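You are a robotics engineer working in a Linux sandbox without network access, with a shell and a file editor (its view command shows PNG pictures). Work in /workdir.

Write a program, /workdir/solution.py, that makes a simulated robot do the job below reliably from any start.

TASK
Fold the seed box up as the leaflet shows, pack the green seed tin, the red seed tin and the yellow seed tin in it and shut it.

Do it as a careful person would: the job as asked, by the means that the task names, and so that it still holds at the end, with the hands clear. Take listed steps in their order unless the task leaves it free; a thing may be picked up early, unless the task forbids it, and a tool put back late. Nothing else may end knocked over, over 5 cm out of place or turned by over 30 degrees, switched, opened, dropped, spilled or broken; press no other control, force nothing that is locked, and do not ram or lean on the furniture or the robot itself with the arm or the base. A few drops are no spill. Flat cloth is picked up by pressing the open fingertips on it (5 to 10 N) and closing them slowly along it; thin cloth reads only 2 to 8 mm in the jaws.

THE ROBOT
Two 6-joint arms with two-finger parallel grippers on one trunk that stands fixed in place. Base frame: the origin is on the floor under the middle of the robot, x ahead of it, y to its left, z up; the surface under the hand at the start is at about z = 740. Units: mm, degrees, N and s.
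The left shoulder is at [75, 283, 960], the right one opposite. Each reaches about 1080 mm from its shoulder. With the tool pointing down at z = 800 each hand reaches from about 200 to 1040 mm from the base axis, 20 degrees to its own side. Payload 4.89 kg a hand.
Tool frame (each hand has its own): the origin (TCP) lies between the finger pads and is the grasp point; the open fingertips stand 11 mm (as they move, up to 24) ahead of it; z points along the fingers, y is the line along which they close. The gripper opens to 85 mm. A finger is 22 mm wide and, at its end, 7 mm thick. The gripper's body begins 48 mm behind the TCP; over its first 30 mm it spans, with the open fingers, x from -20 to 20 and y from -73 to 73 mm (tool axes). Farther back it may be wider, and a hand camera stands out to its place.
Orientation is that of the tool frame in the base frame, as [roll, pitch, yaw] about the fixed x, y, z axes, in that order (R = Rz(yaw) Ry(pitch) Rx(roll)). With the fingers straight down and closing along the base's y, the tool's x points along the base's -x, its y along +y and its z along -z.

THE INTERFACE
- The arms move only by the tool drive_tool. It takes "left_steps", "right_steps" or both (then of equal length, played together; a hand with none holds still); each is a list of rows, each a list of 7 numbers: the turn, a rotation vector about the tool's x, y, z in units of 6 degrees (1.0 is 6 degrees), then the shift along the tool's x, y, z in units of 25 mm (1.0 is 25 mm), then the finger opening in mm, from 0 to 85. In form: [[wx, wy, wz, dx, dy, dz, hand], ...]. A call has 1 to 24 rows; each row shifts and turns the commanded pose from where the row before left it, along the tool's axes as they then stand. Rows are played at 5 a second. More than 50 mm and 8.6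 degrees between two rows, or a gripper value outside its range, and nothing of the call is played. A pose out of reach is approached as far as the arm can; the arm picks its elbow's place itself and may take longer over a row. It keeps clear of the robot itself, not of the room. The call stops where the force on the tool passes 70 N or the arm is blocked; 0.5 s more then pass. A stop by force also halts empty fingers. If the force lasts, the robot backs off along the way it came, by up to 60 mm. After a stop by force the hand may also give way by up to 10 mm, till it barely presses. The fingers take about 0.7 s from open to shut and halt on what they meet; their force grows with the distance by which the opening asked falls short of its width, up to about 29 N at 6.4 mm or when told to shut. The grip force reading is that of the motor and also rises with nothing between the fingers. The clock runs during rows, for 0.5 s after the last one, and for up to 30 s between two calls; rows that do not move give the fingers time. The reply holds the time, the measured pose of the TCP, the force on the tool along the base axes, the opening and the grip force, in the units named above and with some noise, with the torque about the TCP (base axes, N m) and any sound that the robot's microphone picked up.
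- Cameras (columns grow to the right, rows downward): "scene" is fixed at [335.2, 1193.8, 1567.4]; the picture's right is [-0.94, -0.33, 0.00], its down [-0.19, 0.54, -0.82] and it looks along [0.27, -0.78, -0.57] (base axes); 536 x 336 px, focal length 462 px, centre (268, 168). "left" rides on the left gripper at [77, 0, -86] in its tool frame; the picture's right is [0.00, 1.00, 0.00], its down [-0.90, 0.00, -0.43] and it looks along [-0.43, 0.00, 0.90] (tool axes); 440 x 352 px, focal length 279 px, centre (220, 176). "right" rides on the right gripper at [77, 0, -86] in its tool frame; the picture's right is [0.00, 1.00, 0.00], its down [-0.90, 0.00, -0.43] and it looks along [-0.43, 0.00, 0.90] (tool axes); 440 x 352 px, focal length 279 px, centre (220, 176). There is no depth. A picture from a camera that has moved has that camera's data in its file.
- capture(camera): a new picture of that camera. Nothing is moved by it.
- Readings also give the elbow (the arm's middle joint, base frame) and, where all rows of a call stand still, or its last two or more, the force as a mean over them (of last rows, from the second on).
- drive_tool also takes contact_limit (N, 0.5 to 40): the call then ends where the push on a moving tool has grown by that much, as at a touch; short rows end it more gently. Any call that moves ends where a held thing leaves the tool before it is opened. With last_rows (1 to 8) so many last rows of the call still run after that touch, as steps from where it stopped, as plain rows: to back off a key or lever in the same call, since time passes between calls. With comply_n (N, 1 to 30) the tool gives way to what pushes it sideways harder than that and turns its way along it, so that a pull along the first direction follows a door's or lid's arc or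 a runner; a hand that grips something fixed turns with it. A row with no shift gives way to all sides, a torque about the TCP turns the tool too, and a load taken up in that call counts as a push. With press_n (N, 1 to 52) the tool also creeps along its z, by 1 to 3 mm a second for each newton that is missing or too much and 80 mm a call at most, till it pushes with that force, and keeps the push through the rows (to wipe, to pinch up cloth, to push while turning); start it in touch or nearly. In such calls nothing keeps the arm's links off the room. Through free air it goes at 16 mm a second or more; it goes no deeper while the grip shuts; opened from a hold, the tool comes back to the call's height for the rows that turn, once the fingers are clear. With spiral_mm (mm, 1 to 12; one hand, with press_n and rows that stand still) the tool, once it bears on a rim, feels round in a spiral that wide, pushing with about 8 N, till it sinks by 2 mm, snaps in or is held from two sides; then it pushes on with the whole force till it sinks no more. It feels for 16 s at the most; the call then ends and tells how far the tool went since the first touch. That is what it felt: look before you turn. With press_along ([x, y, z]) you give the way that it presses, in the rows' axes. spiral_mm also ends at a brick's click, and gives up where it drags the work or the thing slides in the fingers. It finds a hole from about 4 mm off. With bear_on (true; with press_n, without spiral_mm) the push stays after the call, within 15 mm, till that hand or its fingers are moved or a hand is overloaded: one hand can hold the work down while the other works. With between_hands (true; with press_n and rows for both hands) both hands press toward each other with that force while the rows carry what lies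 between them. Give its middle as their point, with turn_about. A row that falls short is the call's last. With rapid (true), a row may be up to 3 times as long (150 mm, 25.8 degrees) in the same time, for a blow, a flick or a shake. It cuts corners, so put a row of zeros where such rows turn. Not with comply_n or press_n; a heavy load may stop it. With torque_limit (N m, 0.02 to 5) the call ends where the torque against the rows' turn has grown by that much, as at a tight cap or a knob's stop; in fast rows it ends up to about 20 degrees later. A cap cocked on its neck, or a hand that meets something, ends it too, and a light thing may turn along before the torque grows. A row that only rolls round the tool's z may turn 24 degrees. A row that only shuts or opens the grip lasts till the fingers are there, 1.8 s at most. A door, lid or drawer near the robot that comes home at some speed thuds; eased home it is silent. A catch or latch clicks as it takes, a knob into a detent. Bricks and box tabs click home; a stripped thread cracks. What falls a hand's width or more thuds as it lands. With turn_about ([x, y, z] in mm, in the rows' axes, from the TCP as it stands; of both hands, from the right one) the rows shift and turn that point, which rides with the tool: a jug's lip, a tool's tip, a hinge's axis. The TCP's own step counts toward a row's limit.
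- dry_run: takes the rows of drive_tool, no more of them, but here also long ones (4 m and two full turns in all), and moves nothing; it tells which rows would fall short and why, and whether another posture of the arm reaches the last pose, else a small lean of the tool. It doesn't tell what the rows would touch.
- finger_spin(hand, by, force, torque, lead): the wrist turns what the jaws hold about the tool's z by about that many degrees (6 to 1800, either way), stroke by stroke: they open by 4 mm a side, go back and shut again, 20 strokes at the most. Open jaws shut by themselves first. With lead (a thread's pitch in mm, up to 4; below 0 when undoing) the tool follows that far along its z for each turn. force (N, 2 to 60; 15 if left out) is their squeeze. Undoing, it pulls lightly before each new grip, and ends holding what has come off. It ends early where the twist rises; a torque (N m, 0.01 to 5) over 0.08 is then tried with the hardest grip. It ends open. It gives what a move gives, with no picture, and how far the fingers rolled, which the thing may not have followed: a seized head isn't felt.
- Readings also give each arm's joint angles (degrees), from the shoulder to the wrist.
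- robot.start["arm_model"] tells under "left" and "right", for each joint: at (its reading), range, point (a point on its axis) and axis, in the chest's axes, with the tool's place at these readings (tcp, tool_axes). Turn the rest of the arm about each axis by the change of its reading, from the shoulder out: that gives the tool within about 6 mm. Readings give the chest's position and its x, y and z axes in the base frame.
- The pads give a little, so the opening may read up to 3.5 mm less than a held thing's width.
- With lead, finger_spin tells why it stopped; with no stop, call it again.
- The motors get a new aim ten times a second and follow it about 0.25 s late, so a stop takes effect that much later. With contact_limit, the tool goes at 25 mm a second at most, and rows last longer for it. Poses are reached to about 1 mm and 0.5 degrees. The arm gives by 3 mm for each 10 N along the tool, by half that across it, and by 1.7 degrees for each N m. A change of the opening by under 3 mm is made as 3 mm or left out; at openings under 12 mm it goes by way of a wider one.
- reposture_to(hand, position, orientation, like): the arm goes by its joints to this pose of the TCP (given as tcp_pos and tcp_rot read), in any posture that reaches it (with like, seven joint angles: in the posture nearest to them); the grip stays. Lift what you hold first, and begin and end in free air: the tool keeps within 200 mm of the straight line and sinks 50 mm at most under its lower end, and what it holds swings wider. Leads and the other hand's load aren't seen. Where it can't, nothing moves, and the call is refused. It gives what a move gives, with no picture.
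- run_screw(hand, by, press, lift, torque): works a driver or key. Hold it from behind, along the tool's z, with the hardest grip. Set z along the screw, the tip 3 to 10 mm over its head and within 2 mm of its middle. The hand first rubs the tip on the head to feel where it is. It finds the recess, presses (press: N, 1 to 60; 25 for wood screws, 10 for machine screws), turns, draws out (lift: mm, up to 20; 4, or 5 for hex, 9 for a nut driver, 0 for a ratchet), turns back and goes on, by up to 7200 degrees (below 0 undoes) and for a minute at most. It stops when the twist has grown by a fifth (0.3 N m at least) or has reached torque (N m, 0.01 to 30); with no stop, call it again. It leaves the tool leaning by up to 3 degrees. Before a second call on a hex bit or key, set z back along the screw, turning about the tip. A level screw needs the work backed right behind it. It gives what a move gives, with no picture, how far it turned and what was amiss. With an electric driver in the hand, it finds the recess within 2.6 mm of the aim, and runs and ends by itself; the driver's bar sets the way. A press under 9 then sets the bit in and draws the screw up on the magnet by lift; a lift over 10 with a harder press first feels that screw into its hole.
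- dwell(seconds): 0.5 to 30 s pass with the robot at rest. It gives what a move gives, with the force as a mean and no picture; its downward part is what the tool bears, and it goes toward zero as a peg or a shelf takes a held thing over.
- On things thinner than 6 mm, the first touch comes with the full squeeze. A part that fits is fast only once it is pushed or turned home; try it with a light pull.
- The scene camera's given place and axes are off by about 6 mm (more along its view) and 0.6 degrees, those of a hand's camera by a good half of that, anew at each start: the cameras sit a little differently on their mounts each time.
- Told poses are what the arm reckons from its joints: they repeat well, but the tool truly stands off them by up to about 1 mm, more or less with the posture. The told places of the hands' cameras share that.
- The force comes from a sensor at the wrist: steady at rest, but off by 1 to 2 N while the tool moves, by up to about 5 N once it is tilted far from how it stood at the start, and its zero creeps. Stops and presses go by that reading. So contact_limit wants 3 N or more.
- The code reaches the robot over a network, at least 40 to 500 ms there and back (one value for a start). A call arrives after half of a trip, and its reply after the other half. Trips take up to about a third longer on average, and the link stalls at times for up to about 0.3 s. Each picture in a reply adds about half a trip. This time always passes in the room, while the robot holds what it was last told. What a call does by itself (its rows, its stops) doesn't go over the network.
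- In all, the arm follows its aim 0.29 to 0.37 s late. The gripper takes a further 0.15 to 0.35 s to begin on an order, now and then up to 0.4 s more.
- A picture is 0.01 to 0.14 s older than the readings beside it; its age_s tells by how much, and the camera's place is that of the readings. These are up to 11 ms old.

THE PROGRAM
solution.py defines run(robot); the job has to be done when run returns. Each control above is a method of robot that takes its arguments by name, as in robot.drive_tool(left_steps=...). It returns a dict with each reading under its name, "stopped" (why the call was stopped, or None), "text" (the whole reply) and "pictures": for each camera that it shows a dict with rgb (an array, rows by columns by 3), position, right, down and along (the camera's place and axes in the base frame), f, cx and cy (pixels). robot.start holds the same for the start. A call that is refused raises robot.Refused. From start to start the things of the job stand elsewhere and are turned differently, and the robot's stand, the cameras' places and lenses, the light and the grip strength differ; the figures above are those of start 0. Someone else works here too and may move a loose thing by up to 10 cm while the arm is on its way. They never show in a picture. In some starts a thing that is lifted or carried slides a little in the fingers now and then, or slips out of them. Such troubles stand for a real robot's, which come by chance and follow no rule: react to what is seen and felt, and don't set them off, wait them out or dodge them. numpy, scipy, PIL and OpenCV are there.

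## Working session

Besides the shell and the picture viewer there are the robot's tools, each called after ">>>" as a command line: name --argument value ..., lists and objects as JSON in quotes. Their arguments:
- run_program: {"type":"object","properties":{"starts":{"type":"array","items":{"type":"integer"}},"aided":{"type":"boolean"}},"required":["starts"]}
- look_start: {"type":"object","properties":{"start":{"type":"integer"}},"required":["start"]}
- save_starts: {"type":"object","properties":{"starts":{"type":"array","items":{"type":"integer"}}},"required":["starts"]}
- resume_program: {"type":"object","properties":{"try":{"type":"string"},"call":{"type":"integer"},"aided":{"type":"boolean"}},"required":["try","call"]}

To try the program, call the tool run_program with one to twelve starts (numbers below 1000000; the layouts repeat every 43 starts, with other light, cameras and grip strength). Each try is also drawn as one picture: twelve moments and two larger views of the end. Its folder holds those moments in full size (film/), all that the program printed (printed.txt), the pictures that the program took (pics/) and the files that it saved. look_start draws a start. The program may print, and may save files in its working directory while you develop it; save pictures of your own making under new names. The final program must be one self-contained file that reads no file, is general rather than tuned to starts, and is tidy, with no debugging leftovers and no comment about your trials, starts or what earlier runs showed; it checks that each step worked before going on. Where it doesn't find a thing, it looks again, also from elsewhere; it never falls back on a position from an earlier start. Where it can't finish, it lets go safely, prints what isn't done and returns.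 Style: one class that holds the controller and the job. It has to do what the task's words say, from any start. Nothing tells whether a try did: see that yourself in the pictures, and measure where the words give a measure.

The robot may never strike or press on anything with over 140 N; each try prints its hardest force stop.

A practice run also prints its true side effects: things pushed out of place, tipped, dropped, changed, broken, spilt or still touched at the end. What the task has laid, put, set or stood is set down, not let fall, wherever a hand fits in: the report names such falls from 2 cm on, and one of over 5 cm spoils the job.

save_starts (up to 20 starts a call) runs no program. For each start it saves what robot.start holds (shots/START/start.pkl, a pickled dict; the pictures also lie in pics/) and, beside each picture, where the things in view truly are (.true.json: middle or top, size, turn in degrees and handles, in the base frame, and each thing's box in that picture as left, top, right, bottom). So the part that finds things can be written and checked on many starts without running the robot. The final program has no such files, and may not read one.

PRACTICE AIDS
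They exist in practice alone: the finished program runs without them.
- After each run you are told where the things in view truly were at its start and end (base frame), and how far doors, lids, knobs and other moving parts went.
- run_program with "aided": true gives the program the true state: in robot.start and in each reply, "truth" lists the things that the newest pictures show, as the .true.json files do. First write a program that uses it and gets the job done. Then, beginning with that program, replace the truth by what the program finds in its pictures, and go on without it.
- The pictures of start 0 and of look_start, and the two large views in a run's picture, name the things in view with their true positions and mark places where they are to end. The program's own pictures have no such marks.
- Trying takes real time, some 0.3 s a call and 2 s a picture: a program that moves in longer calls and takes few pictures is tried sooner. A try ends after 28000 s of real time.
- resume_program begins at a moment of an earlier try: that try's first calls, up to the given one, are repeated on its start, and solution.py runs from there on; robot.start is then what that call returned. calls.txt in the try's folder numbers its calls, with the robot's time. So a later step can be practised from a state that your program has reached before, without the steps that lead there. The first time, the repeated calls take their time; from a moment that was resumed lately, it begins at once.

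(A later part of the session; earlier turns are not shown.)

```bash
cd /workdir; ls; wc -l src/*; cat src/a_head.py src/b_ctrl.py
```

```text
bak
exp
pics
runs
shots
solution.py
src
start0
tmp
tools
  101 src/a_head.py
  224 src/b_ctrl.py
  277 src/c_vision.py
  742 src/d_job.py
 1344 total
"""Folds the seed box, packs the three seed tins into it and shuts it.

Box frame: origin under the middle of the box's floor, u away from the robot, v toward the lid,
z up from the bench. Units are mm, degrees, N and s.
"""
import re
from contextlib import suppress
from types import SimpleNamespace

import cv2
import numpy as np
from scipy.optimize import least_squares
from scipy.spatial.transform import Rotation


def vec(*values):
    return np.array(values, float)


def unit(v):
    return np.asarray(v, float) / np.linalg.norm(v)


def sin(angle):
    return np.sin(np.radians(angle))


def cos(angle):
    return np.cos(np.radians(angle))


def wrap(angle, period=360):
    return (angle + period / 2) % period - period / 2


def about(axis, angle):
    return Rotation.from_rotvec(np.radians(angle) * np.asarray(axis, float)).as_matrix()


def heading(angle):
    """Direction in the box's v-z plane, counted from v toward z."""
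    return vec(0, cos(angle), sin(angle))


U, V, Z = np.eye(3)


def down(lean=0, yaw=0, tilt=0):
    """Tool pointing down, turned by yaw, its wrist leant toward -v by lean and toward -u by tilt."""
    return about(U, lean) @ about(V, -tilt) @ about(Z, yaw) @ np.diag([-1.0, 1.0, -1.0])


def other(hand):
    return "left" if hand == "right" else "right"


def mirrored(half):
    return half + [(-u, v) for u, v in reversed(half)]


def blank_panels():
    """Name: (parent, a point of its crease, direction away from the crease, outline when flat)."""
    panels = {
        "floor": (None, (0, 0), (0, 0), mirrored([(96.5, -91.6), (96.5, 91.4)])),
        "front wall": ("floor", (0, -91.6), (0, -1), mirrored([(97, -91.6), (97, -142.5)])),
        "wall top": ("front wall", (0, -142.5), (0, -1), mirrored([(95, -142.5), (95, -149.5)])),
        "inner wall": ("wall top", (0, -149.5), (0, -1), mirrored(
            [(95, -149.5), (92.3, -200.2), (72, -200.2), (70, -203.2), (37, -203.2), (35, -200.2)])),
        "back wall": ("floor", (0, 91.4), (0, 1), mirrored([(97, 91.4), (97, 142.4)])),
        "lid": ("back wall", (0, 142.4), (0, 1), mirrored([(93.5, 142.4), (93.5, 315.6)])),
        "flap": ("lid", (0, 315.6), (0, 1), mirrored([(88.5, 315.6), (76.3, 359.6)])),
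    }
    side = [(96.5, -88.3), (149, -88.3), (149, 88.3), (96.5, 88.3)]
    ear = [(99.5, 88.3), (147.2, 88.3), (147.2, 127.6), (136.5, 149.3), (99.5, 149.5)]
    wing = [(92, 146), (108.9, 154.8), (122.1, 170.5), (136, 195.2), (136, 293.6), (92, 311)]
    for flank, su in FLANKS.items():
        panels[f"{flank} side"] = ("floor", (su * 96.5, 0), (su, 0), [(su * u, v) for u, v in side])
        panels[f"{flank} wing"] = ("lid", (su * 92, 230), (su, 0), [(su * u, v) for u, v in wing])
        for end, sv in (("front", -1), ("back", 1)):
            panels[f"{flank} {end} ear"] = (
                f"{flank} side", (su * 122, sv * 88.3), (0, sv), [(su * u, sv * v) for u, v in ear])
    return panels


HANDS = ("left", "right")
FLANKS = {"near": -1, "far": 1}
PANELS = blank_panels()
CARD = 3.0
CARD_WARMTH = 0.26
EDGE_BLEED = 0.5
TIN = vec(84, 54, 19)
COLOURS = ("green", "red", "yellow")
SLOTS = {"green": (0, 48, 0), "red": (38, -27, 90), "yellow": (-38, -27, 90)}
LOCKED = {"front wall": 90, "wall top": 82, "inner wall": 98, "near side": 89.5, "far side": 89.5,
          "near front ear": 90, "far front ear": 90}
FRONT_CREASE = vec(0, -91.6, CARD / 2)
BACK_CREASE = vec(0, 91.4, CARD / 2)
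SETBACK = 110
# Ways to hold the box down: the hand, its spot (u, v), lean and force, and the v that the other hand looks from.
HOLDS = {"sides": ("right", (0, -25), 30, 42, 110), "front": ("left", (0, 40), -25, 35, -130),
         "lid": ("right", (0, 185), 30, 42, 320), "back": ("right", (30, 30), 33, 30, 260)}


class SeedBoxJob:
    """Controller for both arms, the vision that finds box and tins, and the job's steps."""

    class Failed(Exception):
        """A step could not be completed."""

    class Blocked(Failed):
        """A move was stopped by force or fell short."""

    def __init__(self, robot):
        self.robot = robot
        self.now = robot.start
        chest = np.array(robot.start["chest position"], float)
        self.shoulders = {h: chest + robot.start["arm_model"][h]["point"][0] for h in HANDS}
        self.height_errors = dict.fromkeys(HANDS, 0.0)
        self.aims = {h: (*self.measured(h), 85.0) for h in HANDS}
        self.pressing = {}
        self.hold = None
        self.mounts = {h: np.zeros(6) for h in HANDS}
        self.bench_colour = {}
        self.bench = 740.0
        self.bench_front = self.bench_end = None
        self.box = self.station = None
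        self.folds = dict.fromkeys(PANELS, 0.0)
        self.tins = {}
        self.unsettled = set()
        self.packed = set()

    # ---------------------------------------------------------------- readings and arm geometry

    def call(self, control, **arguments):
        reply = getattr(self.robot, control)(**arguments)
        self.now = {**self.now, **reply}
        return reply

    def measured(self, hand):
        turn = Rotation.from_euler("xyz", self.now[f"{hand}_tcp_rot"], degrees=True).as_matrix()
        return self.now[f"{hand}_tcp_pos"] - self.height_errors[hand] * Z, turn

    def opening(self, hand):
        return self.now[f"{hand}_grip_width"]

    @staticmethod
    def finger_spread(opening):
        return 37 - (85.4 - opening) / 2

    def tip_length(self, opening):
        """How far the fingertips stand ahead of the TCP; their links swing them forward as they shut."""
        return np.sqrt(57.5 ** 2 - self.finger_spread(opening) ** 2) - 32.6

    def arm_joints(self, hand, tcp, turn):
        """The arm's joints from the wrist inward, and how much further it could stretch."""
        side = 1 if hand == "left" else -1
        shoulder = self.shoulders[hand]
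        wrist = tcp - 242 * turn[:, 2]
        dx, dy = (wrist - shoulder)[:2]
        azimuth = np.arctan2(dy, dx) + side * np.arcsin(min(1, 134 / np.hypot(dx, dy)))
        ahead, across = vec(np.cos(azimuth), np.sin(azimuth), 0), vec(-np.sin(azimuth), np.cos(azimuth), 0)
        knuckle = wrist - 100 * unit(np.cross(turn[:, 2], across))
        out, up = (knuckle - shoulder) @ ahead, knuckle[2] - shoulder[2]
        stretch = np.hypot(out, up)
        pitch = np.arctan2(up, out) + np.arccos(min(1, (425 ** 2 + stretch ** 2 - 392 ** 2) / (850 * stretch)))
        elbow = shoulder + 425 * (np.cos(pitch) * ahead + np.sin(pitch) * Z)
        return [wrist, knuckle, knuckle + side * 127 * across, elbow], 817 - stretch

    def spare_reach(self, hand, pose):
        return self.arm_joints(hand, *pose[:2])[1]

    def robot_balls(self, hand, with_arm):
        """Balls (x, y, z, radius) that cover a gripper and, if asked, its arm."""
        def rod(start, end, radius):
            count = int(np.linalg.norm(end - start) / (0.7 * radius)) + 2
            return [np.append(point, radius) for point in np.linspace(start, end, count)]

        opening = self.opening(hand)
        tip, spread, swing = self.tip_length(opening), self.finger_spread(opening), 46 * (85 - opening) / 85
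        balls = []
        for s in (1, -1):
            inner, outer = vec(0, s * (13.2 + spread), tip - 44.5), vec(0, s * (31.2 + spread), tip - 51)
            crank = vec(0, s * (30.6 + 31.7 * cos(swing - 7)), -83 + 31.7 * sin(swing - 7))
            for x in (-7 * U, 7 * U):
                pad = x + vec(0, s * (opening / 2 + 4), tip)
                balls += rod(pad - 4 * Z, pad - 37 * Z, 5) + rod(inner + x, outer + x, 8)
                balls += rod(outer + x, crank + x, 8) + rod(inner + 2 * x, vec(0, s * 13.2, -77) + 2 * x, 7)
            balls += rod(vec(0, s * (opening / 2 + 7), tip - 11), inner, 7)
        if with_arm:
            balls += rod(-95 * Z, -200 * Z, 42) + [vec(-38, 0, -96, 26), vec(83, 0, -98, 25), vec(55, 0, -115, 15)]
        tcp, turn = self.measured(hand)
        balls = [np.append(turn @ ball[:3] + tcp, ball[3]) for ball in balls]
        if with_arm:
            joints = [tcp - 200 * turn[:, 2]] + self.arm_joints(hand, tcp, turn)[0]
            for start, end in zip(joints, joints[1:]):
                balls += rod(start, end, 52)
        return np.array(balls)

    # ---------------------------------------------------------------- moving

    def world(self, point):
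        return vec(*self.box[:2], self.bench) + about(Z, self.box[2]) @ np.asarray(point, float)

    def local(self, point):
        return about(Z, -self.box[2]) @ (point - self.world((0, 0, 0)))

    def base_pose(self, point, turn, opening=0, touch=(0, 0), span=None):
        """Tool pose that puts the spot touch (tool x, y) of the fingertips, opened to span, on a point."""
        tip = vec(*touch, self.tip_length(opening if span is None else span))
        return point - turn @ tip, turn, opening

    def pose(self, point, turn, opening=0, touch=(0, 0), span=None):
        """Like base_pose, with point and turn given in the box frame."""
        return self.base_pose(self.world(point), about(Z, self.box[2]) @ turn, opening, touch, span)

    def fingertip(self, hand, touch=(0, 0)):
        tcp, turn = self.measured(hand)
        return self.local(tcp + turn @ vec(*touch, self.tip_length(self.opening(hand))))

    def shifted(self, hand, shift, opening=None):
        tcp, turn, aimed = self.aims[hand]
        return tcp + shift, turn, aimed if opening is None else opening

    def anchor(self, hand):
        """Takes the measured pose for the commanded one, as holds in free air and after a stop."""
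        self.aims[hand] = (*self.measured(hand), self.aims[hand][2])

    def interpolate(self, paths, step):
        """Splits the hands' paths into equally many poses, each within one row of the one before."""
        previous, poses = dict(self.aims), {hand: [] for hand in paths}
        for goals in zip(*paths.values()):
            turns = [Rotation.from_matrix(previous[h][1].T @ g[1]).as_rotvec(True) for h, g in zip(paths, goals)]
            count = int(np.ceil(max(1, *(np.linalg.norm(t) / 8 for t in turns), *(
                np.linalg.norm(g[0] - previous[h][0]) / step for h, g in zip(paths, goals))) - 1e-6))
            for hand, goal, turn in zip(paths, goals, turns):
                tcp, start, _ = previous[hand]
                poses[hand] += [(tcp + (goal[0] - tcp) * k / count, start @ about(turn, k / count), goal[2])
                                for k in range(1, count + 1)]
                previous[hand] = goal
        return poses

    def rows(self, hand, poses):
        rows = []
        for tcp, turn, opening in poses:
            from_tcp, from_turn, _ = self.aims[hand]
            rows.append([*(Rotation.from_matrix(from_turn.T @ turn).as_rotvec(True) / 6).tolist(),
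                         *(from_turn.T @ (tcp - from_tcp) / 25).tolist(), float(opening)])
            self.aims[hand] = (tcp, turn, opening)
        return rows

    def drive(self, paths, step=40, carrying=False, **options):
        """Plays the hands' paths together. Tells whether they ran out, not ended by a touch or a slip."""
        poses = self.interpolate(paths, step)
        while any(poses.values()):
            steps = {f"{hand}_steps": self.rows(hand, path[:24]) for hand, path in poses.items()}
            reply = self.call("drive_tool", **steps, **options)
            stop = reply["stopped"] or ""
            if not stop and "as far as the arm can" not in reply["text"]:
                poses = {hand: path[24:] for hand, path in poses.items()}
                continue
            row = re.search(r"stopped in row (\d+)", reply["text"])
            done = int(row.group(1)) if row else 1
            for hand, path in poses.items():
                self.aims[hand] = (*self.measured(hand), path[min(done, len(path)) - 1][2])
            if "left the tool" in stop and not carrying:
                poses = self.interpolate({hand: path[done - 1:] for hand, path in poses.items()}, step)
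            elif "left the tool" in stop or (stop and "contact_limit" in options):
                return False
            else:
                if stop:
                    self.pressing.clear()
                    for hand in HANDS:
                        self.anchor(hand)
                raise self.Blocked(stop or "a pose was out of reach")
        return True

    def go(self, hand, *path, **options):
        return self.drive({hand: path}, **options)

    def travel(self, hand, goal, height=85):
        """Up to a safe height, across and down to a pose in free air."""
        def raised(pose):
            tip = pose[0] + pose[1][:, 2] * self.tip_length(pose[2])
            return pose[0] + Z * max(0, self.bench + height - tip[2]), *pose[1:]

        if hand == "left" and self.folds["back wall"] > 15:
            height = 270
        self.release(hand)
        path = []
        for pose in (raised(self.aims[hand]), raised(goal), goal):
            last = path[-1] if path else self.aims[hand]
            if np.linalg.norm(pose[0] - last[0]) > 1 or abs(pose[1] - last[1]).max() > 0.01 or pose[2] != last[2]:
                path.append(pose)
        if path:
            self.go(hand, *path, goal)
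            self.anchor(hand)

    def press(self, hand, path, force, direction, **options):
        """Follows a path while pushing along a direction of the base frame with that force."""
        along = self.aims[hand][1].T @ direction
        self.go(hand, *path, press_n=force, press_along=along.tolist(), **options)
        load = max(0, -direction @ self.now[f"{hand}_contact_force"])
        give = load * (0.28 + 0.25 * abs(direction[2]))
        creep = (self.measured(hand)[0] - self.aims[hand][0]) @ direction + give
        self.aims[hand] = self.shifted(hand, direction * creep)
        return load

    def downward(self, hand):
        """The way to press so that the arm, which gives outward as it gives upward, pushes straight down."""
        outward = unit((self.aims[hand][0] - self.shoulders[hand]) * (1, 1, 0))
        return -unit(Z + 0.2 * outward)

    def bear_down(self, hand, force, rows=6):
        """Presses down from just above a surface, and keeps pressing until the hand is released."""
        direction = self.downward(hand)
        load = self.press(hand, [self.shifted(hand, 2 * direction)] * rows, force, direction, bear_on=True)
        self.pressing[hand] = direction * (0.6 * force + 8)
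        return load > 0.6 * force

    def release(self, hand):
        if hand in self.pressing:
            back = -self.pressing.pop(hand)
            self.go(hand, self.shifted(hand, back), self.shifted(hand, back + 6 * Z), step=8)
            self.anchor(hand)
```

```bash
cd /workdir; cat src/d_job.py
```

```text
    def note_tins(self, view):
        """Updates the tins that this picture shows in full, or shows for the first time."""
        for colour in COLOURS:
            tin = self.find_tin(view, colour)
            if tin and (tin.whole or colour not in self.tins):
                self.tins[colour] = tin

    @property
    def locked(self):
        """Whether the inner wall holds the front wall and the sides upright."""
        return all(self.folds[name] == angle for name, angle in LOCKED.items())

    def locate(self, views, turns=range(-32, 33, 4), reach=130, unsure=()):
        """Updates the box's pose and its loose folds from pictures; tells whether they showed it well enough."""
        hinges = {name: 12 if name in unsure else 4 for name, angle in self.folds.items()
                  if (abs(angle) > 8 or name in unsure) and not (self.locked and name in LOCKED)}
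        fits = [self.fit_box(views, start, hinges) for start in (self.box, self.search_box(views, turns, reach))]
        scores = [sum(self.agreement(view, fit.box, fit.folds) for view in views) for fit in fits]
        moved = np.linalg.norm((fits[1].box - self.box) * (1, 1, 2)) > 10
        fit = fits[1] if scores[1] > scores[0] + 300 and (moved or not fits[0].good) else fits[0]
        if fit.good:
            self.box, self.folds = fit.box, fit.folds
        return fit.good

    def lookout(self, v, height=225, u=-40):
        return self.pose((u, v, height), down(), 85)

    def look(self, hand, v, options=({},)):
        """Finds the box anew, folded as in the likeliest of the options, if need be from other viewpoints."""
        outward = 1 if hand == "left" else -1
        for further, height, u in ((0, 225, -40), (20, 300, -70), (60, 260, 10)):
            self.travel(hand, self.lookout(v + outward * further, height, u))
            view = self.snap(hand)
            self.note_tins(view)
            option = self.likeliest(view, options)
            self.folds.update(option)
            if self.locate([view], unsure=option):
                return view
        raise self.Failed("the box can't be made out")

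    def look_on(self, options=({},)):
        """Looks with the hand that isn't holding the box."""
        holder, *_, v = HOLDS[self.hold]
        return self.look(other(holder), v, options)

    def measure(self, hinge, expected):
        """Reads a hinge's angle from a picture; of angles that look alike, the one nearest the expected."""
        is_ear = hinge.endswith(" ear")
        angles = sorted(range(-45 * is_ear, 121, 15), key=lambda angle: abs(angle - expected))
        view = self.look_on([{hinge: angle} for angle in [expected] + angles])
        if is_ear and self.folds[hinge] > 15:
            self.folds[hinge] = self.ear_angle(view, hinge)
        return self.folds[hinge]

    # ---------------------------------------------------------------- setting the work out

    def survey(self):
        """Finds the bench, the blank and the tins from above, and picks the place to work at."""
        for x, y, z in ((540, 250, 1100), (620, 330, 1120), (500, 170, 1060)):
            self.drive({hand: [(vec(x, side * y, z), down(), 85)] * 2 for hand, side in zip(HANDS, (1, -1))})
            views = [self.snap(hand) for hand in HANDS]
            if not self.find_bench(views):
                continue
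            self.box = vec(self.bench_front + 190, 150, 0)
            self.box = self.search_box(views, range(-180, 180, 4), 300)
            fit = self.fit_box(views, self.search_box(views[:1], range(-4, 5, 2), 20), mounts=HANDS, reaches=(16, 8, 4, 3))
            if fit.good:
                self.box, self.mounts = fit.box, fit.mounts
            for view in views:
                self.note_tins(view)
            if fit.good and self.find_bench(views) and len(self.tins) == len(COLOURS):
                break
        else:
            raise self.Failed("the bench, the blank or a tin was not found")
        x = self.bench_front + SETBACK
        y = next(y for y in range(260, -200, -5) if self.spare_reach(
            "right", self.base_pose(vec(x, y + 48, self.bench + 70), down())) > 24)
        self.station = vec(x, y, 0)

    def drag_box(self):
        """Drags the box toward the work place under a fingertip, which slips; the right camera watches."""
        watch = vec(self.station[0] - 30, min(self.box[1], self.station[1]) - 230, self.bench + 280)
        self.travel("right", self.base_pose(watch, down(18), 85))
        self.travel("left", self.pose((0, 40, 62), down()))
        if not self.land("left", self.pose((0, 40, CARD + 5), down()), 12, leeway=5 + TIN[2] * len(self.packed)):
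            return
        leeway = (85, 85) if self.folds["near side"] < 15 else (50, 30)
        for _ in range(6):
            if not self.locate([self.snap("right")], range(-16, 17, 4)):
                return
            way = (self.station - self.box)[:2]
            if (abs(way) < (3, 6)).all() or (abs(self.fingertip("left")[:2] - (0, 40)) > leeway).any():
                return
            way[1] *= way[0] > -40
            stroke = 1.3 * way * min(1, 1.3 * min(leeway) / np.linalg.norm(way))
            stroke[0] = max(stroke[0], self.bench_front + 25 - self.measured("left")[0][0])
            self.press("left", [self.shifted("left", vec(*stroke, 0))] * 2, 12, -Z, step=12)
            self.box = self.box + 0.6 * vec(*stroke, 0)

    def turn_box(self):
        """Pushes one end of the blank away from the robot, so that it swings round its other half."""
        angle = -np.clip(self.box[2], -16, 30)
        spot, pivot = (vec(-132, 255, 0), vec(0, -60, 0)) if angle < 0 else (vec(-92.5, -180, 0), vec(0, 180, 0))
        self.travel("right", self.base_pose(vec(self.station[0], -280, self.bench + 230), down(), 85))
        self.travel("left", self.pose(spot + vec(-14, 0, 12), down(), touch=(-11, 0)))
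        if self.go("left", self.pose(spot - 12 * U, down(), touch=(-11, 0)), step=4, contact_limit=6):
            turns = [about(Z, a) for a in np.linspace(0, angle, 6)]
            self.go("left", *(self.pose(pivot + t @ (spot - pivot), t @ down(), touch=(-11, 0)) for t in turns), step=8)
            self.box = vec(*self.world(pivot - turns[-1] @ pivot)[:2], self.box[2] + angle)
            self.go("left", self.shifted("left", -8 * U))

    def bring_box(self, slack):
        """Brings the box to the work place, square to the bench as long as its ends lie flat."""
        for _ in range(10):
            off = abs(self.box - self.station) / (6, 12, 2)
            askew = off[2] > slack and self.folds["front wall"] < 15
            if off[:2].max() <= slack and not askew:
                return
            self.clear_tins()
            if askew and off[:2].max() < 4:
                self.turn_box()
            else:
                self.drag_box()
            self.look("left", 110)
        raise self.Failed("the box could not be brought within reach of both hands")

    def feel_height(self, hand):
        """Presses on the blank to learn by how much the hand's told height is off."""
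        self.travel(hand, self.pose((0, 0, 30), down()))
        if self.land(hand, self.pose((0, 0, CARD + 5), down()), 12):
            self.height_errors[hand] += np.clip(self.fingertip(hand)[2] - CARD / 2, -2.5, 2.5)

    def calibrate(self):
        """Finds how each camera sits on its mount, from four views of the flat blank."""
        tours = {"left": [((0, 10, 130), down(-15, 70)), ((0, 300, 175), down(yaw=-90)), ((-40, 100, 240), down())],
                 "right": [((-20, 20, 130), down(20, -70)), ((-50, 30, 230), down()), ((0, -110, 175), down(yaw=90))]}
        self.bring_box(2.5)
        views = []
        for hand in reversed(HANDS):
            self.travel(other(hand), self.lookout(340 if hand == "right" else -170))
            views.append(self.snap(other(hand)))
            self.feel_height(hand)
            for point, turn in tours[hand]:
                self.travel(hand, self.pose(point, turn, 85))
                views.append(self.snap(hand))
        alone = [self.fit_box([view], self.search_box([view], [0], 24), reaches=(12, 8, 6)) for view in views]
        fit = self.fit_box(views, self.box, mounts=HANDS, reaches=(16, 8, 4, 3), traces=[t for f in alone for t in f.traces])
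        if fit.share < 0.85:
            self.look("left", 110)
            return False
        self.box, self.mounts = fit.box, fit.mounts
        self.bench_front = self.bench_border(views, (self.bench_front - 30, -300), (60, 1100), 0) or self.bench_front
        self.station[0] = self.bench_front + SETBACK
        return True

    def set_out(self):
        self.repeat("the cameras' views of the blank don't agree", self.calibrate)
        self.bring_box(1)

    # ---------------------------------------------------------------- sliding tins

    @staticmethod
    def gap(one, two):
        """Clear distance between rectangles (middle, turn, half sizes); the first may have many middles."""
        gaps = []
        for angle in (one[1], one[1] + 90, two[1], two[1] + 90):
            extent = sum(r[2][0] * abs(cos(angle - r[1])) + r[2][1] * abs(sin(angle - r[1])) for r in (one, two))
            gaps.append(abs((one[0] - two[0]) @ vec(cos(angle), sin(angle))) - extent)
        return np.max(gaps, axis=0)

    def wall_gap(self, rectangle):
        """Clear distance between a rectangle inside the box and its walls."""
        middles, turn, half = rectangle
        spots = (middles - self.box[:2]) @ about(Z, self.box[2])[:2, :2]
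        room = vec(95, 86.5) - abs(about(Z, turn - self.box[2])[:2, :2]) @ half
        return (room - abs(spots - (0, 3))).min(axis=-1)

    @staticmethod
    def patch(box, v, half):
        return box[:2] + v * vec(-sin(box[2]), cos(box[2])), box[2], half

    def footprint(self, box):
        if self.locked:
            return self.patch(box, 130, (100, 225))
        return self.patch(box, 77, (148, 280))

    def work_area(self):
        """What has to be free of tins: the blank's way to the work place and the fingers' room there."""
        way = [self.footprint(self.box + share * (self.station - self.box)) for share in (0.25, 0.5, 0.75, 1)]
        if self.locked:
            return way
        return way + [self.patch(self.station, -220, (25, 25)), self.patch(self.station, -45, (185, 95))]

    def in_box(self, tin):
        return self.locked and self.wall_gap((tin.at, 0, vec(0, 0))) > 0

    def box_gap(self, tin, spots, half):
        """Clear distance from the box's walls of a rectangle, turned like the tin and on its side of them."""
        rectangle = (spots, tin.turn, vec(*half))
        return self.wall_gap(rectangle) if self.in_box(tin) else self.gap(rectangle, self.footprint(self.box))

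    def neighbours(self, tin):
        return [(t.at, t.turn, TIN[:2] / 2) for t in self.tins.values() if t.colour != tin.colour]

    def graspable(self, tin, spots):
        """Whether the tin, lying at these spots, is in reach and leaves room for the open fingers."""
        fingers, hand = ((12, 41), (12, 44)) if self.in_box(tin) else ((15, 52), (40, 70))
        near = np.linalg.norm(spots - self.shoulders["right"][:2], axis=-1) < 895
        near &= spots[..., 0] < self.bench_front + 290
        for thing in self.neighbours(tin):
            near &= self.gap((spots, tin.turn, fingers), thing) > 0
        return near & (self.box_gap(tin, spots, hand) > 0)

    def free_spot(self, tin, keep_off, to_grasp):
        """The nearest fit spot that the tin can be slid to in a straight line, with that spot's cost."""
        if self.in_box(tin):
            spots = self.box[:2] + np.mgrid[-60:61:4, -60:61:4].reshape(2, -1).T
        else:
            spots = np.mgrid[self.bench_front + 55:self.bench_front + 450:12, self.bench_end + 55:150:12].reshape(2, -1).T
            spots = spots[(spots[:, 0] < self.bench_front + 270) | (spots <= tin.at + 1).all(axis=1)]
        way = tin.at + (spots - tin.at) * np.linspace(0, 1, 12)[:, None, None]
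        cost = np.linalg.norm(spots - tin.at, axis=1) + (1000 if to_grasp else 40) * ~self.graspable(tin, spots)
        passed = [self.gap((way, tin.turn, TIN[:2] / 2), thing) for thing in self.neighbours(tin)]
        for gaps in passed + [self.box_gap(tin, way, TIN[:2] / 2)]:
            cost += 30 * (np.minimum(gaps[0], 10) - gaps.min(axis=0)).clip(0) + 6 * (30 - gaps[-1]).clip(0)
        for thing in keep_off:
            cost += 60 * (22 - self.gap((spots, tin.turn, TIN[:2] / 2), thing)).clip(0)
        return spots[cost.argmin()], cost.min()

    def reach_over(self, spot, height):
        """The shut right hand over a spot, tilted to reach far and to stay clear of what stands behind."""
        dx, dy = spot - self.shoulders["right"][:2]
        far = max((np.hypot(dx, dy) - 800) / 4.5, (spot[0] - self.bench_front - 200) / 5)
        turn = about(Z, min(25, np.degrees(np.arctan2(dy, dx)))) @ down(tilt=np.clip(far, 0, 45))
        return self.base_pose(vec(*spot, self.bench + TIN[2]) - turn[:, 2] * height, turn)

    def search_tin(self, colour):
        """Looks over the bench for a tin that is not where it was."""
        for x, y in ((70, self.box[1] - 90), (60, -180), (130, -60), (30, -300), (160, -260)):
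            self.travel("right", self.base_pose(vec(self.bench_front + x, y, self.bench + 290), down(tilt=10), 85))
            tin = self.find_tin(self.snap("right"), colour)
            if tin:
                self.tins[colour] = tin
                return
        raise self.Failed(f"the {colour} tin was not found")

    def look_at_tin(self, colour, viewpoint):
        """Looks at a tin from close by. Returns it if it lies about where it was thought to."""
        known = self.tins[colour]
        self.travel("right", (*viewpoint[:2], 85))
        view = self.snap("right")
        self.note_tins(view)
        tin = self.find_tin(view, colour)
        if tin is None:
            self.search_tin(colour)
            return None
        self.tins[colour] = tin
        return tin if np.linalg.norm(tin.at - known.at) < (40 if tin.whole else 12) else None

    def slide_tin(self, colour, keep_off=(), to_grasp=False):
        """Slides a tin under a fingertip to a better spot, which also lays it flat if it leans on something."""
        tin = self.look_at_tin(colour, self.reach_over(self.tins[colour].at, 90))
        if tin is None:
            return
        spot = self.free_spot(tin, keep_off, to_grasp)[0]
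        self.travel("right", self.reach_over(tin.at, 60 if colour in self.unsettled else 30), height=0)
        if self.land("right", self.reach_over(tin.at, 5), 8, leeway=60):
            self.press("right", [self.shifted("right", vec(*(spot - tin.at), 0))] * 3, 8, -Z, step=12)
            tin.at = spot
            if self.fingertip("right")[2] < TIN[2] + 2 * CARD:
                self.unsettled.discard(colour)
        self.look_at_tin(colour, self.reach_over(tin.at, 90))

    def clear_tins(self):
        """Slides away the tins that lie in the work area, the one with the easiest way first."""
< truncated lines 277-453 >
        self.travel("right", astride(20, 18, -215, 55), height=130)
        self.go("right", *(astride(z, 18, v, 55) for v, z in (
            (-165, 22), (-149, 34), (-135, 42), (-119, 46), (-105, 47), (-96, 45))), step=8)
        self.go("right", *[astride(19, 18, -96.5, 55)] * 10, step=4)
        self.go("right", *(astride(z, w, lean=lean) for z, w, lean in (
            (29, 23, 40), (34, 28, 25), (34, 32, 10), (26, 34, 0), (5, 34, 0), (5, 34, 0))), step=4)
        for front in (-96, -101):
            self.go("right", *(astride(5, w, front) for w in (27, 27, 19, 19, 0, 0, 0)))
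            if self.opening("right") < 13:
                break
        self.go("right", *[astride(5, 0)] * 3)
        locked = 7 < self.opening("right") < 13
        self.go("right", *[self.pose((0, -86, 12), down(), 40)] * 3, self.pose((0, -86, 95), down(), 40))
        sprung = {"front wall": 50, "wall top": 30, "inner wall": 30}
        self.look_on([LOCKED, sprung] if locked else [sprung, LOCKED])
        return self.locked

    def seat_tabs(self):
        self.pin("front")
        self.travel("right", self.pose((0, -87.5, 70), down()))
        seated = self.land("right", self.pose((0, -87.5, 61), down()), 28) and self.fingertip("right")[2] < 56
        self.release("right")
        return seated

    def fold_front(self):
        self.repeat("the front wall doesn't rise", self.raise_front_wall)
        self.repeat("the inner wall doesn't lock", self.roll_inner_wall)
        self.repeat("the tabs don't go home", self.seat_tabs)

    def raise_back_wall(self):
        """Hooks a fingertip under the near wing, where it overhangs the bench, and swings the back wall upright."""
        def hook(angle, depth):
            return self.pose(BACK_CREASE + 125 * heading(angle) + (depth - 132) * U, down(-25, 0, 45), touch=(-11, -7))

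        def overhang():
            return self.bench_front - self.world((-132, 216, 0))[0]

        if overhang() < 13:
            self.station[0] = self.box[0] + overhang() - 24
            self.bring_box(1)
        self.pin("back")
        depth = min(13, overhang() - 4)
        self.travel("left", hook(-8, -15))
        self.go("left", hook(-8, depth), step=5, contact_limit=6)
        self.go("left", hook(-4, depth), hook(2, depth), *(hook(a, 15) for a in np.linspace(8, 94, 16)))
        self.go("left", *(hook(a, 15) for a in np.linspace(86, 16, 9)), hook(16, -20))
        self.folds["back wall"] = 35
        return self.measure("back wall", 35) > 22

    def fold_back_wall(self):
        self.repeat("the back wall doesn't rise", self.raise_back_wall)

    def lay_lid_down(self):
        """Lays the lid back on the bench, which bears it while its wings and flap are folded."""
        def arc(angle):
            return self.pose(BACK_CREASE + 90 * heading(angle) + 2 * Z, down())

        self.pin("back")
        start = self.folds["back wall"] + 15
        self.travel("left", arc(start))
        self.go("left", *(arc(a) for a in np.linspace(start, 3, 9)))
        self.bear_down("left", 15, rows=15)
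        self.folds["back wall"] = 0
        return self.measure("back wall", 0) < 15

    def fold_wing(self, flank):
        """Folds a wing flat onto the lid and holds it there, after which it stands about square."""
        name = f"{flank} wing"
        self.pin("lid")
        arc = self.swing("left", name, 240, 40, 32, 165, down(-20))
        if arc:
            self.bear_down("left", 9, rows=5)
            self.back_off("left", arc, 165, 90)
            self.folds[name] = 94
        return self.measure(name, self.folds[name]) > 80

    def fold_flap(self):
        """Creases the flap only to square: its spring against the inner wall is what keeps the lid shut."""
        self.pin("lid")
        arc = self.swing("left", "flap", 0, 42.4, 32, 96, down(yaw=-90))
        if arc:
            self.back_off("left", arc, 96, 40)
            self.folds["flap"] = 47
        return self.measure("flap", self.folds["flap"]) > 30

    def lift_lid(self):
        """Takes the lid by its near wing and swings it up with the back wall, then lets it sink back."""
        def swung(angle, opening=0):
            turn = about(U, angle)
            return self.pose(BACK_CREASE + turn @ (vec(-91.5, 235, 12) - BACK_CREASE), turn @ down(-40, -90), opening)

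        self.pin("back")
        self.travel("left", swung(0, 40))
        self.go("left", *[swung(0)] * 3)
        raised = 1.5 < self.opening("left") < 6
        if raised:
            self.go("left", *(swung(a) for a in np.linspace(6, 90, 15)))
            self.call("dwell", seconds=3)
            raised = self.opening("left") > 1.5
            self.go("left", *(swung(a) for a in np.linspace(83, 42, 7)))
        self.go("left", *[self.shifted("left", 0, 40)] * 3)
        self.go("left", self.shifted("left", -80 * self.aims["left"][1][:, 2]))
        self.folds["back wall"] = 35 * raised
        return self.measure("back wall", 35 * raised) > 22

    def fold_lid_flaps(self):
        self.repeat("the lid doesn't lie down", self.lay_lid_down)
        for flank in FLANKS:
            self.repeat(f"the {flank} wing doesn't stay folded", self.fold_wing, flank)
        self.repeat("the flap doesn't stay creased", self.fold_flap)
        self.repeat("the lid doesn't rise again", self.lift_lid)
        self.travel("left", self.pose((0, 370, 270), down(-30)))

    # ---------------------------------------------------------------- packing

    def tin_pose(self, spot, turn, height, opening):
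        return self.base_pose(vec(*spot, self.bench + height), down(yaw=wrap(turn - 45, 180) + 45), opening, span=TIN[1])

    def lies_packed(self, tin):
        """Whether the tin lies on the floor, beside the other tins and out of the way of the wings and flap."""
        outline = (tin.at, tin.turn, TIN[:2] / 2)
        return self.wall_gap(outline) > 5 and all(self.gap(outline, thing) > -5 for thing in self.neighbours(tin))

    def take_tin(self, colour):
        """Looks at a tin from just above it and grips it across its width. Tells whether it is held."""
        tin = self.look_at_tin(colour, self.tin_pose(self.tins[colour].at, self.tins[colour].turn, 90, 85))
        if tin is None or not self.graspable(tin, tin.at):
            return False
        opening, floor, above = (66, CARD, 62) if self.in_box(tin) else (78, 0, 30)
        if tin.whole:
            self.go("right", self.tin_pose(tin.at, tin.turn, above, opening))
            if self.go("right", self.tin_pose(tin.at, tin.turn, floor + 5, opening), step=8, contact_limit=6):
                self.go("right", *[self.shifted("right", 0, 0)] * 3)
                if abs(self.opening("right") - TIN[1]) < 5:
                    return True
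            self.go("right", *[self.shifted("right", 0, opening)] * 3)
        self.unsettled.add(colour)
        return False

    def set_down(self, floor):
        """Lowers the held tin onto a floor of that height. Tells whether it got there."""
        drop = self.fingertip("right")[2] - floor - 3
        self.go("right", self.shifted("right", -drop * Z), step=5, carrying=True, contact_limit=6)
        return self.fingertip("right")[2] < floor + 20

    def holds_tin(self):
        return self.aims["right"][2] == 0 and self.opening("right") > TIN[1] - 10

    def carry_tin(self, colour):
        """Carries the held tin low over the bench, lifts it over the wall and sets it down in its place."""
        tin, (u, v, turn) = self.tins[colour], SLOTS[colour]
        slot, turn = self.world((u, v, 0))[:2], self.box[2] + turn
        line = np.linspace(tin.at, slot, 40)
        clear = np.cumprod(self.box_gap(tin, line, (55, 70)) > 0).sum()
        way = [self.tin_pose(spot, tin.turn, z, 0) for spot, z in (
            (tin.at, 34), (line[max(0, clear - 1)], 34), (line[max(0, clear - 1)], 70))]
        arrived = self.go("right", *way, self.tin_pose(slot, turn, 70, 0), carrying=True) and self.set_down(CARD)
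        if not arrived and self.holds_tin():
            self.go("right", self.tin_pose(slot, turn, 70, 0), *reversed(way), carrying=True)
            self.set_down(0)
        tin.at, tin.turn = self.measured("right")[0][:2], turn if arrived else tin.turn
        if not self.holds_tin():
            self.unsettled.add(colour)
        elif arrived:
            self.packed.add(colour)
        self.go("right", *[self.shifted("right", 0, 63)] * 3)
        self.go("right", self.shifted("right", (85 - self.fingertip("right")[2]) * Z))

    def pack_next(self):
        """Does the next thing that the packing needs. Tells whether all tins then lie in the box."""
        colour = min(set(COLOURS) - self.packed, key=COLOURS.index)
        tin = self.tins[colour]
        self.bring_box(3)
        if colour in self.unsettled or not self.graspable(tin, tin.at):
            self.slide_tin(colour, to_grasp=True)
        elif self.take_tin(colour):
            self.carry_tin(colour)
            view = self.look("right", -50)
            seen = [self.find_tin(view, colour) for colour in self.packed]
            self.packed = {tin.colour for tin in seen if tin and self.lies_packed(tin)}
        return len(self.packed) == len(COLOURS)

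    def pack(self):
        self.look("right", -50)
        self.repeat("not all tins lie in the box", self.pack_next, tries=30)

    # ---------------------------------------------------------------- shutting

    @staticmethod
    def on_lid(wall, lid, radius):
        """A point on the lid's outer face, radius from its crease, given the back wall's and lid's angles."""
        return BACK_CREASE + 51 * heading(wall) + radius * heading(wall + lid) + 1.5 * heading(wall + lid - 90)

    def on_flap(self, lid, flap):
        return self.on_lid(90, lid, 173.2) - 1.5 * heading(lid) + 25 * heading(90 + lid + flap) + 1.5 * heading(lid + flap)

    def span_lid(self, lid, play=0):
        """The open left hand with one finger on the lid and the other behind the back wall."""
        spot = self.on_lid(90, lid, 72)
        lean = -np.degrees(np.arccos(min(0.97, (92.9 + play - spot[1]) / 79)))
        return self.pose(spot, down(lean), 79, (0, -39.5))

    def lower_lid(self):
        """The left hand pushes the lid up and over from behind while the right holds the front wall."""
        self.travel("right", self.pose((0, -87.5, 75), down(42), touch=(0, -6.5)))
        if not self.land("right", self.pose((0, -87.5, 57), down(42), touch=(0, -6.5)), 20):
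            return False
        behind = [self.pose(self.on_lid(*spot), down(-55), touch=(0, -7)) for spot in (
            (18, 0, 190), (20, 0, 79), (35, 0, 79), (50, 0, 79), (65, 0, 79), (80, 3, 79), (90, 8, 79), (91, 30, 79))]
        self.travel("left", self.pose((0, 370, 190), down(-35)))
        self.go("left", *behind[:2])
        self.go("left", *behind[2:], step=12)
        self.go("left", *(self.pose(self.on_lid(91, 30, 79), down(-55), w, (0, -7 - w / 2))
                          for w in (15, 30, 45, 60, 79, 79)))
        self.go("left", *(self.span_lid(*spot) for spot in ((40, 4), (46, 3), (52, 2), (58, 2))), step=5)
        self.release("right")
        self.go("right", self.pose((0, -115, 80), down(42), touch=(0, 6.5)), self.pushing((0, -150, 100)))
        self.anchor("right")
        self.go("left", *(self.span_lid(lid, 0.5) for lid in (64, 70, 73)), step=5)
        return True

    def pushing(self, point):
        return self.pose(point, down(33), touch=(0, 6.5))

    def tuck_flap(self):
        """The right fingertip bends the flap past square and leads it down behind the front wall."""
        self.go("right", *(self.pushing(self.on_flap(70, flap)) for flap in (30, 45, 60, 75)), step=8)
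        self.go("right", *(self.pushing(self.on_flap(70, flap) + 5 * V) for flap in (90, 100, 108)), step=4)
        bent = ((72, 107), (75, 106), (78, 104))
        self.drive({"left": [self.span_lid(lid + 3) for lid, _ in bent],
                    "right": [self.pushing(self.on_flap(*angles) + 5 * V) for angles in bent]}, step=4)
        self.drive({"left": [self.span_lid(lid) for lid in (83, 85, 87)],
                    "right": [self.pushing((0, v, 63.5)) for v in (-76, -77, -78)]}, step=2)
        self.go("right", self.pushing((0, -84, 64)), self.pushing((0, -115, 80)))
        self.go("left", *(self.span_lid(lid) for lid in (89, 92)), step=2)

    def look_at_lid(self):
        """Tells whether the lid lies shut."""
        states = [{"back wall": wall, "lid": lid, "flap": flap} for wall, lid, flap in (
            (89, 91, 88), (87, 82, 90), (76, 57, 55), (62, 40, 52), (50, 20, 48), (35, 0, 48))]
        self.look("right", -90, sorted(states, key=lambda state: abs(state["lid"] - self.folds["lid"])))
        return self.folds["lid"] > 86

    def shut_lid(self):
        self.bring_box(3)
        if self.lower_lid():
            self.tuck_flap()
            self.travel("right", self.pose((0, -62, 85), down(33), touch=(0, -6.5)))
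            self.go("right", self.pose((0, -62, 51), down(33), touch=(0, -6.5)), step=4, contact_limit=12)
            back = about(Z, self.box[2]) @ V
            self.go("left", *[self.shifted("left", 4 * back + Z, 85)] * 3, self.shifted("left", 30 * back + 90 * Z, 85))
            self.travel("left", self.pose((0, 370, 270), down(-30)))
            self.folds["lid"] = 91
        self.travel("right", self.pose((0, -170, 110), down(20)))
        return self.look_at_lid()

    def shut(self):
        self.repeat("the lid doesn't stay shut", self.shut_lid)

    # ---------------------------------------------------------------- the job

    def let_go(self):
        """Sets down a tin that is held and takes both hands off the work."""
        if self.holds_tin():
            self.set_down(0)
        for hand in HANDS:
            self.release(hand)
            self.go(hand, *[self.shifted(hand, 0, min(85, self.opening(hand) + 10))] * 3)
            self.go(hand, self.shifted(hand, -70 * self.aims[hand][1][:, 2]))

    def run(self):
        steps = [("finding the things", self.survey), ("setting the blank out", self.set_out),
                 ("folding the sides", self.fold_sides), ("folding the ears", self.fold_ears),
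                 ("folding the front wall", self.fold_front), ("raising the back wall", self.fold_back_wall),
                 ("folding the lid's wings and flap", self.fold_lid_flaps), ("packing the tins", self.pack),
                 ("shutting the lid", self.shut)]
        for index, (_, step) in enumerate(steps):
            try:
                step()
            except Exception as error:
                print(f"Stopped: {error}. Not done: {', '.join(name for name, _ in steps[index:])}.")
                with suppress(self.Failed, self.robot.Refused):
                    self.let_go()
                return
        print("The box is folded, packed and shut.")


def run(robot):
    SeedBoxJob(robot).run()
```

```bash
cd /workdir; sed -n 275,456p src/d_job.py
```

```text
    def clear_tins(self):
        """Slides away the tins that lie in the work area, the one with the easiest way first."""
        for _ in range(9):
            area = self.work_area()
            in_way = [t for t in self.tins.values() if not self.in_box(t)
                      and min(self.gap((t.at, t.turn, TIN[:2] / 2), a) for a in area) < 5]
            if not in_way:
                return
            self.slide_tin(min(in_way, key=lambda t: self.free_spot(t, area, False)[1]).colour, area)
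        raise self.Failed("a tin stays in the way")

    # ---------------------------------------------------------------- holding the box

    def land(self, hand, above, force, leeway=5):
        """Lowers a hand gently to a pose just above a surface and bears down. Tells whether it was there."""
        if not self.go(hand, above, step=8, contact_limit=6):
            if self.measured(hand)[0][2] > above[0][2] + leeway:
                return False
        return self.bear_down(hand, force) and self.measured(hand)[0][2] > above[0][2] - 14

    def pin(self, hold):
        """Pins the box down with one hand, unless it is held so already; the other sees where it then lies."""
        hand, spot, lean, force, look_from = HOLDS[hold]
        if self.hold == hold and hand in self.pressing:
            return
        self.hold = hold
        for _ in range(4):
            self.bring_box(3)
            self.travel(other(hand), self.lookout(look_from))
            self.travel(hand, self.pose((*spot, 60), down(lean)))
            before = self.box
            landed = self.land(hand, self.pose((*spot, CARD + 5), down(lean)), force)
            self.look_on()
            if landed and np.linalg.norm(self.box[:2] - before[:2]) < 12:
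                return
            self.travel(hand, self.pose((*spot, 90), down(lean)))
        raise self.Failed("the box could not be held down")

    def repeat(self, what, action, *arguments, tries=4):
        """Runs an action, which tells whether it worked, until it does."""
        for _ in range(tries):
            try:
                if action(*arguments):
                    return
            except self.Blocked:
                self.let_go()
        raise self.Failed(what)

    # ---------------------------------------------------------------- folding

    def catch_edge(self, hand, edge, outward, turn, touch, force):
        """Sets a fingertip down beside a flat panel and pushes on its edge. Tells whether it met it."""
        self.travel(hand, self.pose(edge + 10 * outward + 10 * Z, turn, touch=touch))
        self.go(hand, self.pose(edge + 8 * outward - Z, turn, touch=touch), step=6)
        inward = about(Z, self.box[2]) @ -outward
        for push in (6, force):
            load = self.press(hand, [self.aims[hand]] * 6, push, inward)
        if load > 0.5 * force and abs((self.fingertip(hand, touch) - edge) @ outward) < 12:
            return True
        self.go(hand, self.shifted(hand, -15 * inward), self.shifted(hand, 20 * Z - 15 * inward))
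        return False

    def swing(self, hand, name, along, length, radius, peak, turn):
        """Lifts a panel by the friction on its edge and swings it about its crease to the peak angle.

        Returns the poses on that arc by angle, or None if the edge was missed."""
        _, crease, outward, _ = PANELS[name]
        outward = vec(*outward, 0)
        pivot = vec(*crease, 0) * abs(outward) + along * abs(np.cross(outward, Z))
        touch = (-11 * np.sign(turn[:, 0] @ outward), -5 * np.sign(np.round(turn[2, 1], 1)))

        def arc(angle, beyond=0):
            face = outward * (radius * cos(angle) + 1.5 * sin(angle)) + Z * (radius * sin(angle) - 1.5 * cos(angle))
            return self.pose(pivot + 1.5 * Z + face + beyond * outward, turn, touch=touch)

        if self.folds[name] < 15:
            if not self.catch_edge(hand, pivot + length * outward, outward, turn, touch, 20):
                return None
            out = about(Z, self.box[2]) @ outward
            rise = [self.shifted(hand, length * (out * (cos(a) - 1) + Z * sin(a))) for a in np.linspace(3, 39, 13)]
            self.press(hand, rise, 20, -out * cos(12) - Z * sin(12))
        else:
            self.travel(hand, arc(8, 25))
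            self.go(hand, *(arc(a) for a in (8, 25, 40)), step=8)
        self.go(hand, *(arc(a) for a in np.linspace(58, peak, int(peak / 13))))
        for _ in range(2):
            self.go(hand, self.shifted(hand, arc(peak)[0] - self.measured(hand)[0]))
        return arc

    def back_off(self, hand, arc, peak, rest):
        self.release(hand)
        self.go(hand, *(arc(a) for a in np.linspace(peak, rest - 15, 5)[1:]), arc(rest - 15, 15))

    def fold_side(self, flank):
        """Folds a side far over, which bends its ears back, and holds it there so that it stays square."""
        name = f"{flank} side"
        self.pin("sides")
        arc = self.swing("left", name, 25, 51, 38, 150, down(-20))
        if arc:
            self.bear_down("left", 20, rows=24)
            self.call("dwell", seconds=3)
            self.back_off("left", arc, 150, 88)
            self.folds.update({name: 92, f"{flank} front ear": -40, f"{flank} back ear": -40})
        return self.measure(name, self.folds[name]) > 78

    def fold_sides(self):
        for flank in FLANKS:
            self.repeat(f"the {flank} side doesn't stay up", self.fold_side, flank)

    def sweep_ear(self, hand, su, sv):
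        """Sweeps an ear inward so far that it springs back to about square. Tells whether the way was free."""
        def arc(angle, height=20):
            return self.pose((su * (96.5 - 42 * sin(angle)), sv * (88.3 + 42 * cos(angle)), height), turn)

        turn = down(-20 * sv, tilt=10 * (su > 0 > sv))
        self.travel(hand, arc(-112, 70))
        if not self.go(hand, arc(-112), step=8, contact_limit=8):
            return False
        return self.go(hand, *(arc(a) for a in (*np.linspace(-95, 144, 14), *[144] * 5, 116, 88, 60)))

    def fold_back_ear(self, flank):
        """Sweeps a back ear inward and pinches it flat on its side, so that it stays clear of the back wall."""
        su, name, turn = FLANKS[flank], f"{flank} back ear", down(-20, -90)

        def sweep(angle, opening=0):
            point = vec(su * (98 - 40 * sin(angle)), 88.3 + 40 * cos(angle), 10)
            return self.pose(point + su * U * (opening / 2 + 3) * (opening > 0), turn, opening)

        def astride(opening, outer):
            return self.pose((su * (outer - opening / 2), 55, 10), turn, opening)

        self.pin("sides")
        if not self.sweep_ear("left", su, 1):
            self.look_on()
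            return False
        self.travel("left", sweep(35))
        self.go("left", *(sweep(60, w) for w in (0, 20, 35, 50, 65, 65)), *(sweep(a, 65) for a in np.linspace(70, 135, 7)))
        self.go("left", *(astride(w, 101) for w in (40, 30, 20, 12)), *[astride(0, 94)] * 14)
        self.go("left", *(astride(w, 104) for w in (25, 40, 40)), self.pose((su * 84, 75, 70), turn, 40))
        return self.measure(name, 98) > 90

    def fold_front_ear(self, flank):
        self.pin("front")
        self.clear_tins()
        swept = self.sweep_ear("right", FLANKS[flank], -1)
        return self.measure(f"{flank} front ear", 85 if swept else -40) > 70

    def fold_ears(self):
        for end, action in (("back", self.fold_back_ear), ("front", self.fold_front_ear)):
            for flank in FLANKS:
                self.repeat(f"the {flank} {end} ear doesn't stay folded", action, flank)

    def raise_front_wall(self):
        """Kinks the front end up twice by the friction on its edge, wedges a finger under it and creases the wall."""
        def wedge(angle, radius=88):
            return self.pose(FRONT_CREASE + radius * heading(180 - angle), down(20, 90), touch=(-11, 0))

        self.pin("front")
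        self.clear_tins()
        inward = about(Z, self.box[2]) @ V
        rise = np.cumsum([0.5, 0.7, 1, 1, 1.5, 1.5] + [2] * 4 + [3] * 4 + [4] * 6 + [0] * 4)
        for _ in range(2):
            if self.catch_edge("right", vec(0, -199.3, 0), -V, down(yaw=90), (-11, 0), 15):
                self.press("right", [self.shifted("right", z * Z + z ** 2 / 95 * inward) for z in rise], 15, inward)
                self.go("right", wedge(15, 130), step=10)
                self.anchor("right")
        self.go("right", wedge(4, 125), wedge(5, 102), *(wedge(a) for a in (12, 30, 50, 70, 85, 100, 100)), step=6)
        self.go("right", *(wedge(a) for a in (75, 50, 25)), wedge(22, 125), step=15)
        self.look_on([{"front wall": wall, "wall top": 2, "inner wall": inner}
                      for wall, inner in ((43, 18), (43, 2), (22, 10), (0, 20), (0, 0))])
        return self.folds["front wall"] > 33

    def roll_inner_wall(self):
        """Pushes the front wall up, creases its top, rolls the inner wall down and pinches it into its slots."""
        def astride(z, opening, front=-94.5, lean=0):
            span = max(opening, 12)
            return self.pose((0, front, z), down(lean), opening, (0, -span / 2), span)

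        self.pin("front")
        self.travel("right", astride(20, 18, -215, 55), height=130)
        self.go("right", *(astride(z, 18, v, 55) for v, z in (
            (-165, 22), (-149, 34), (-135, 42), (-119, 46), (-105, 47), (-96, 45))), step=8)
```

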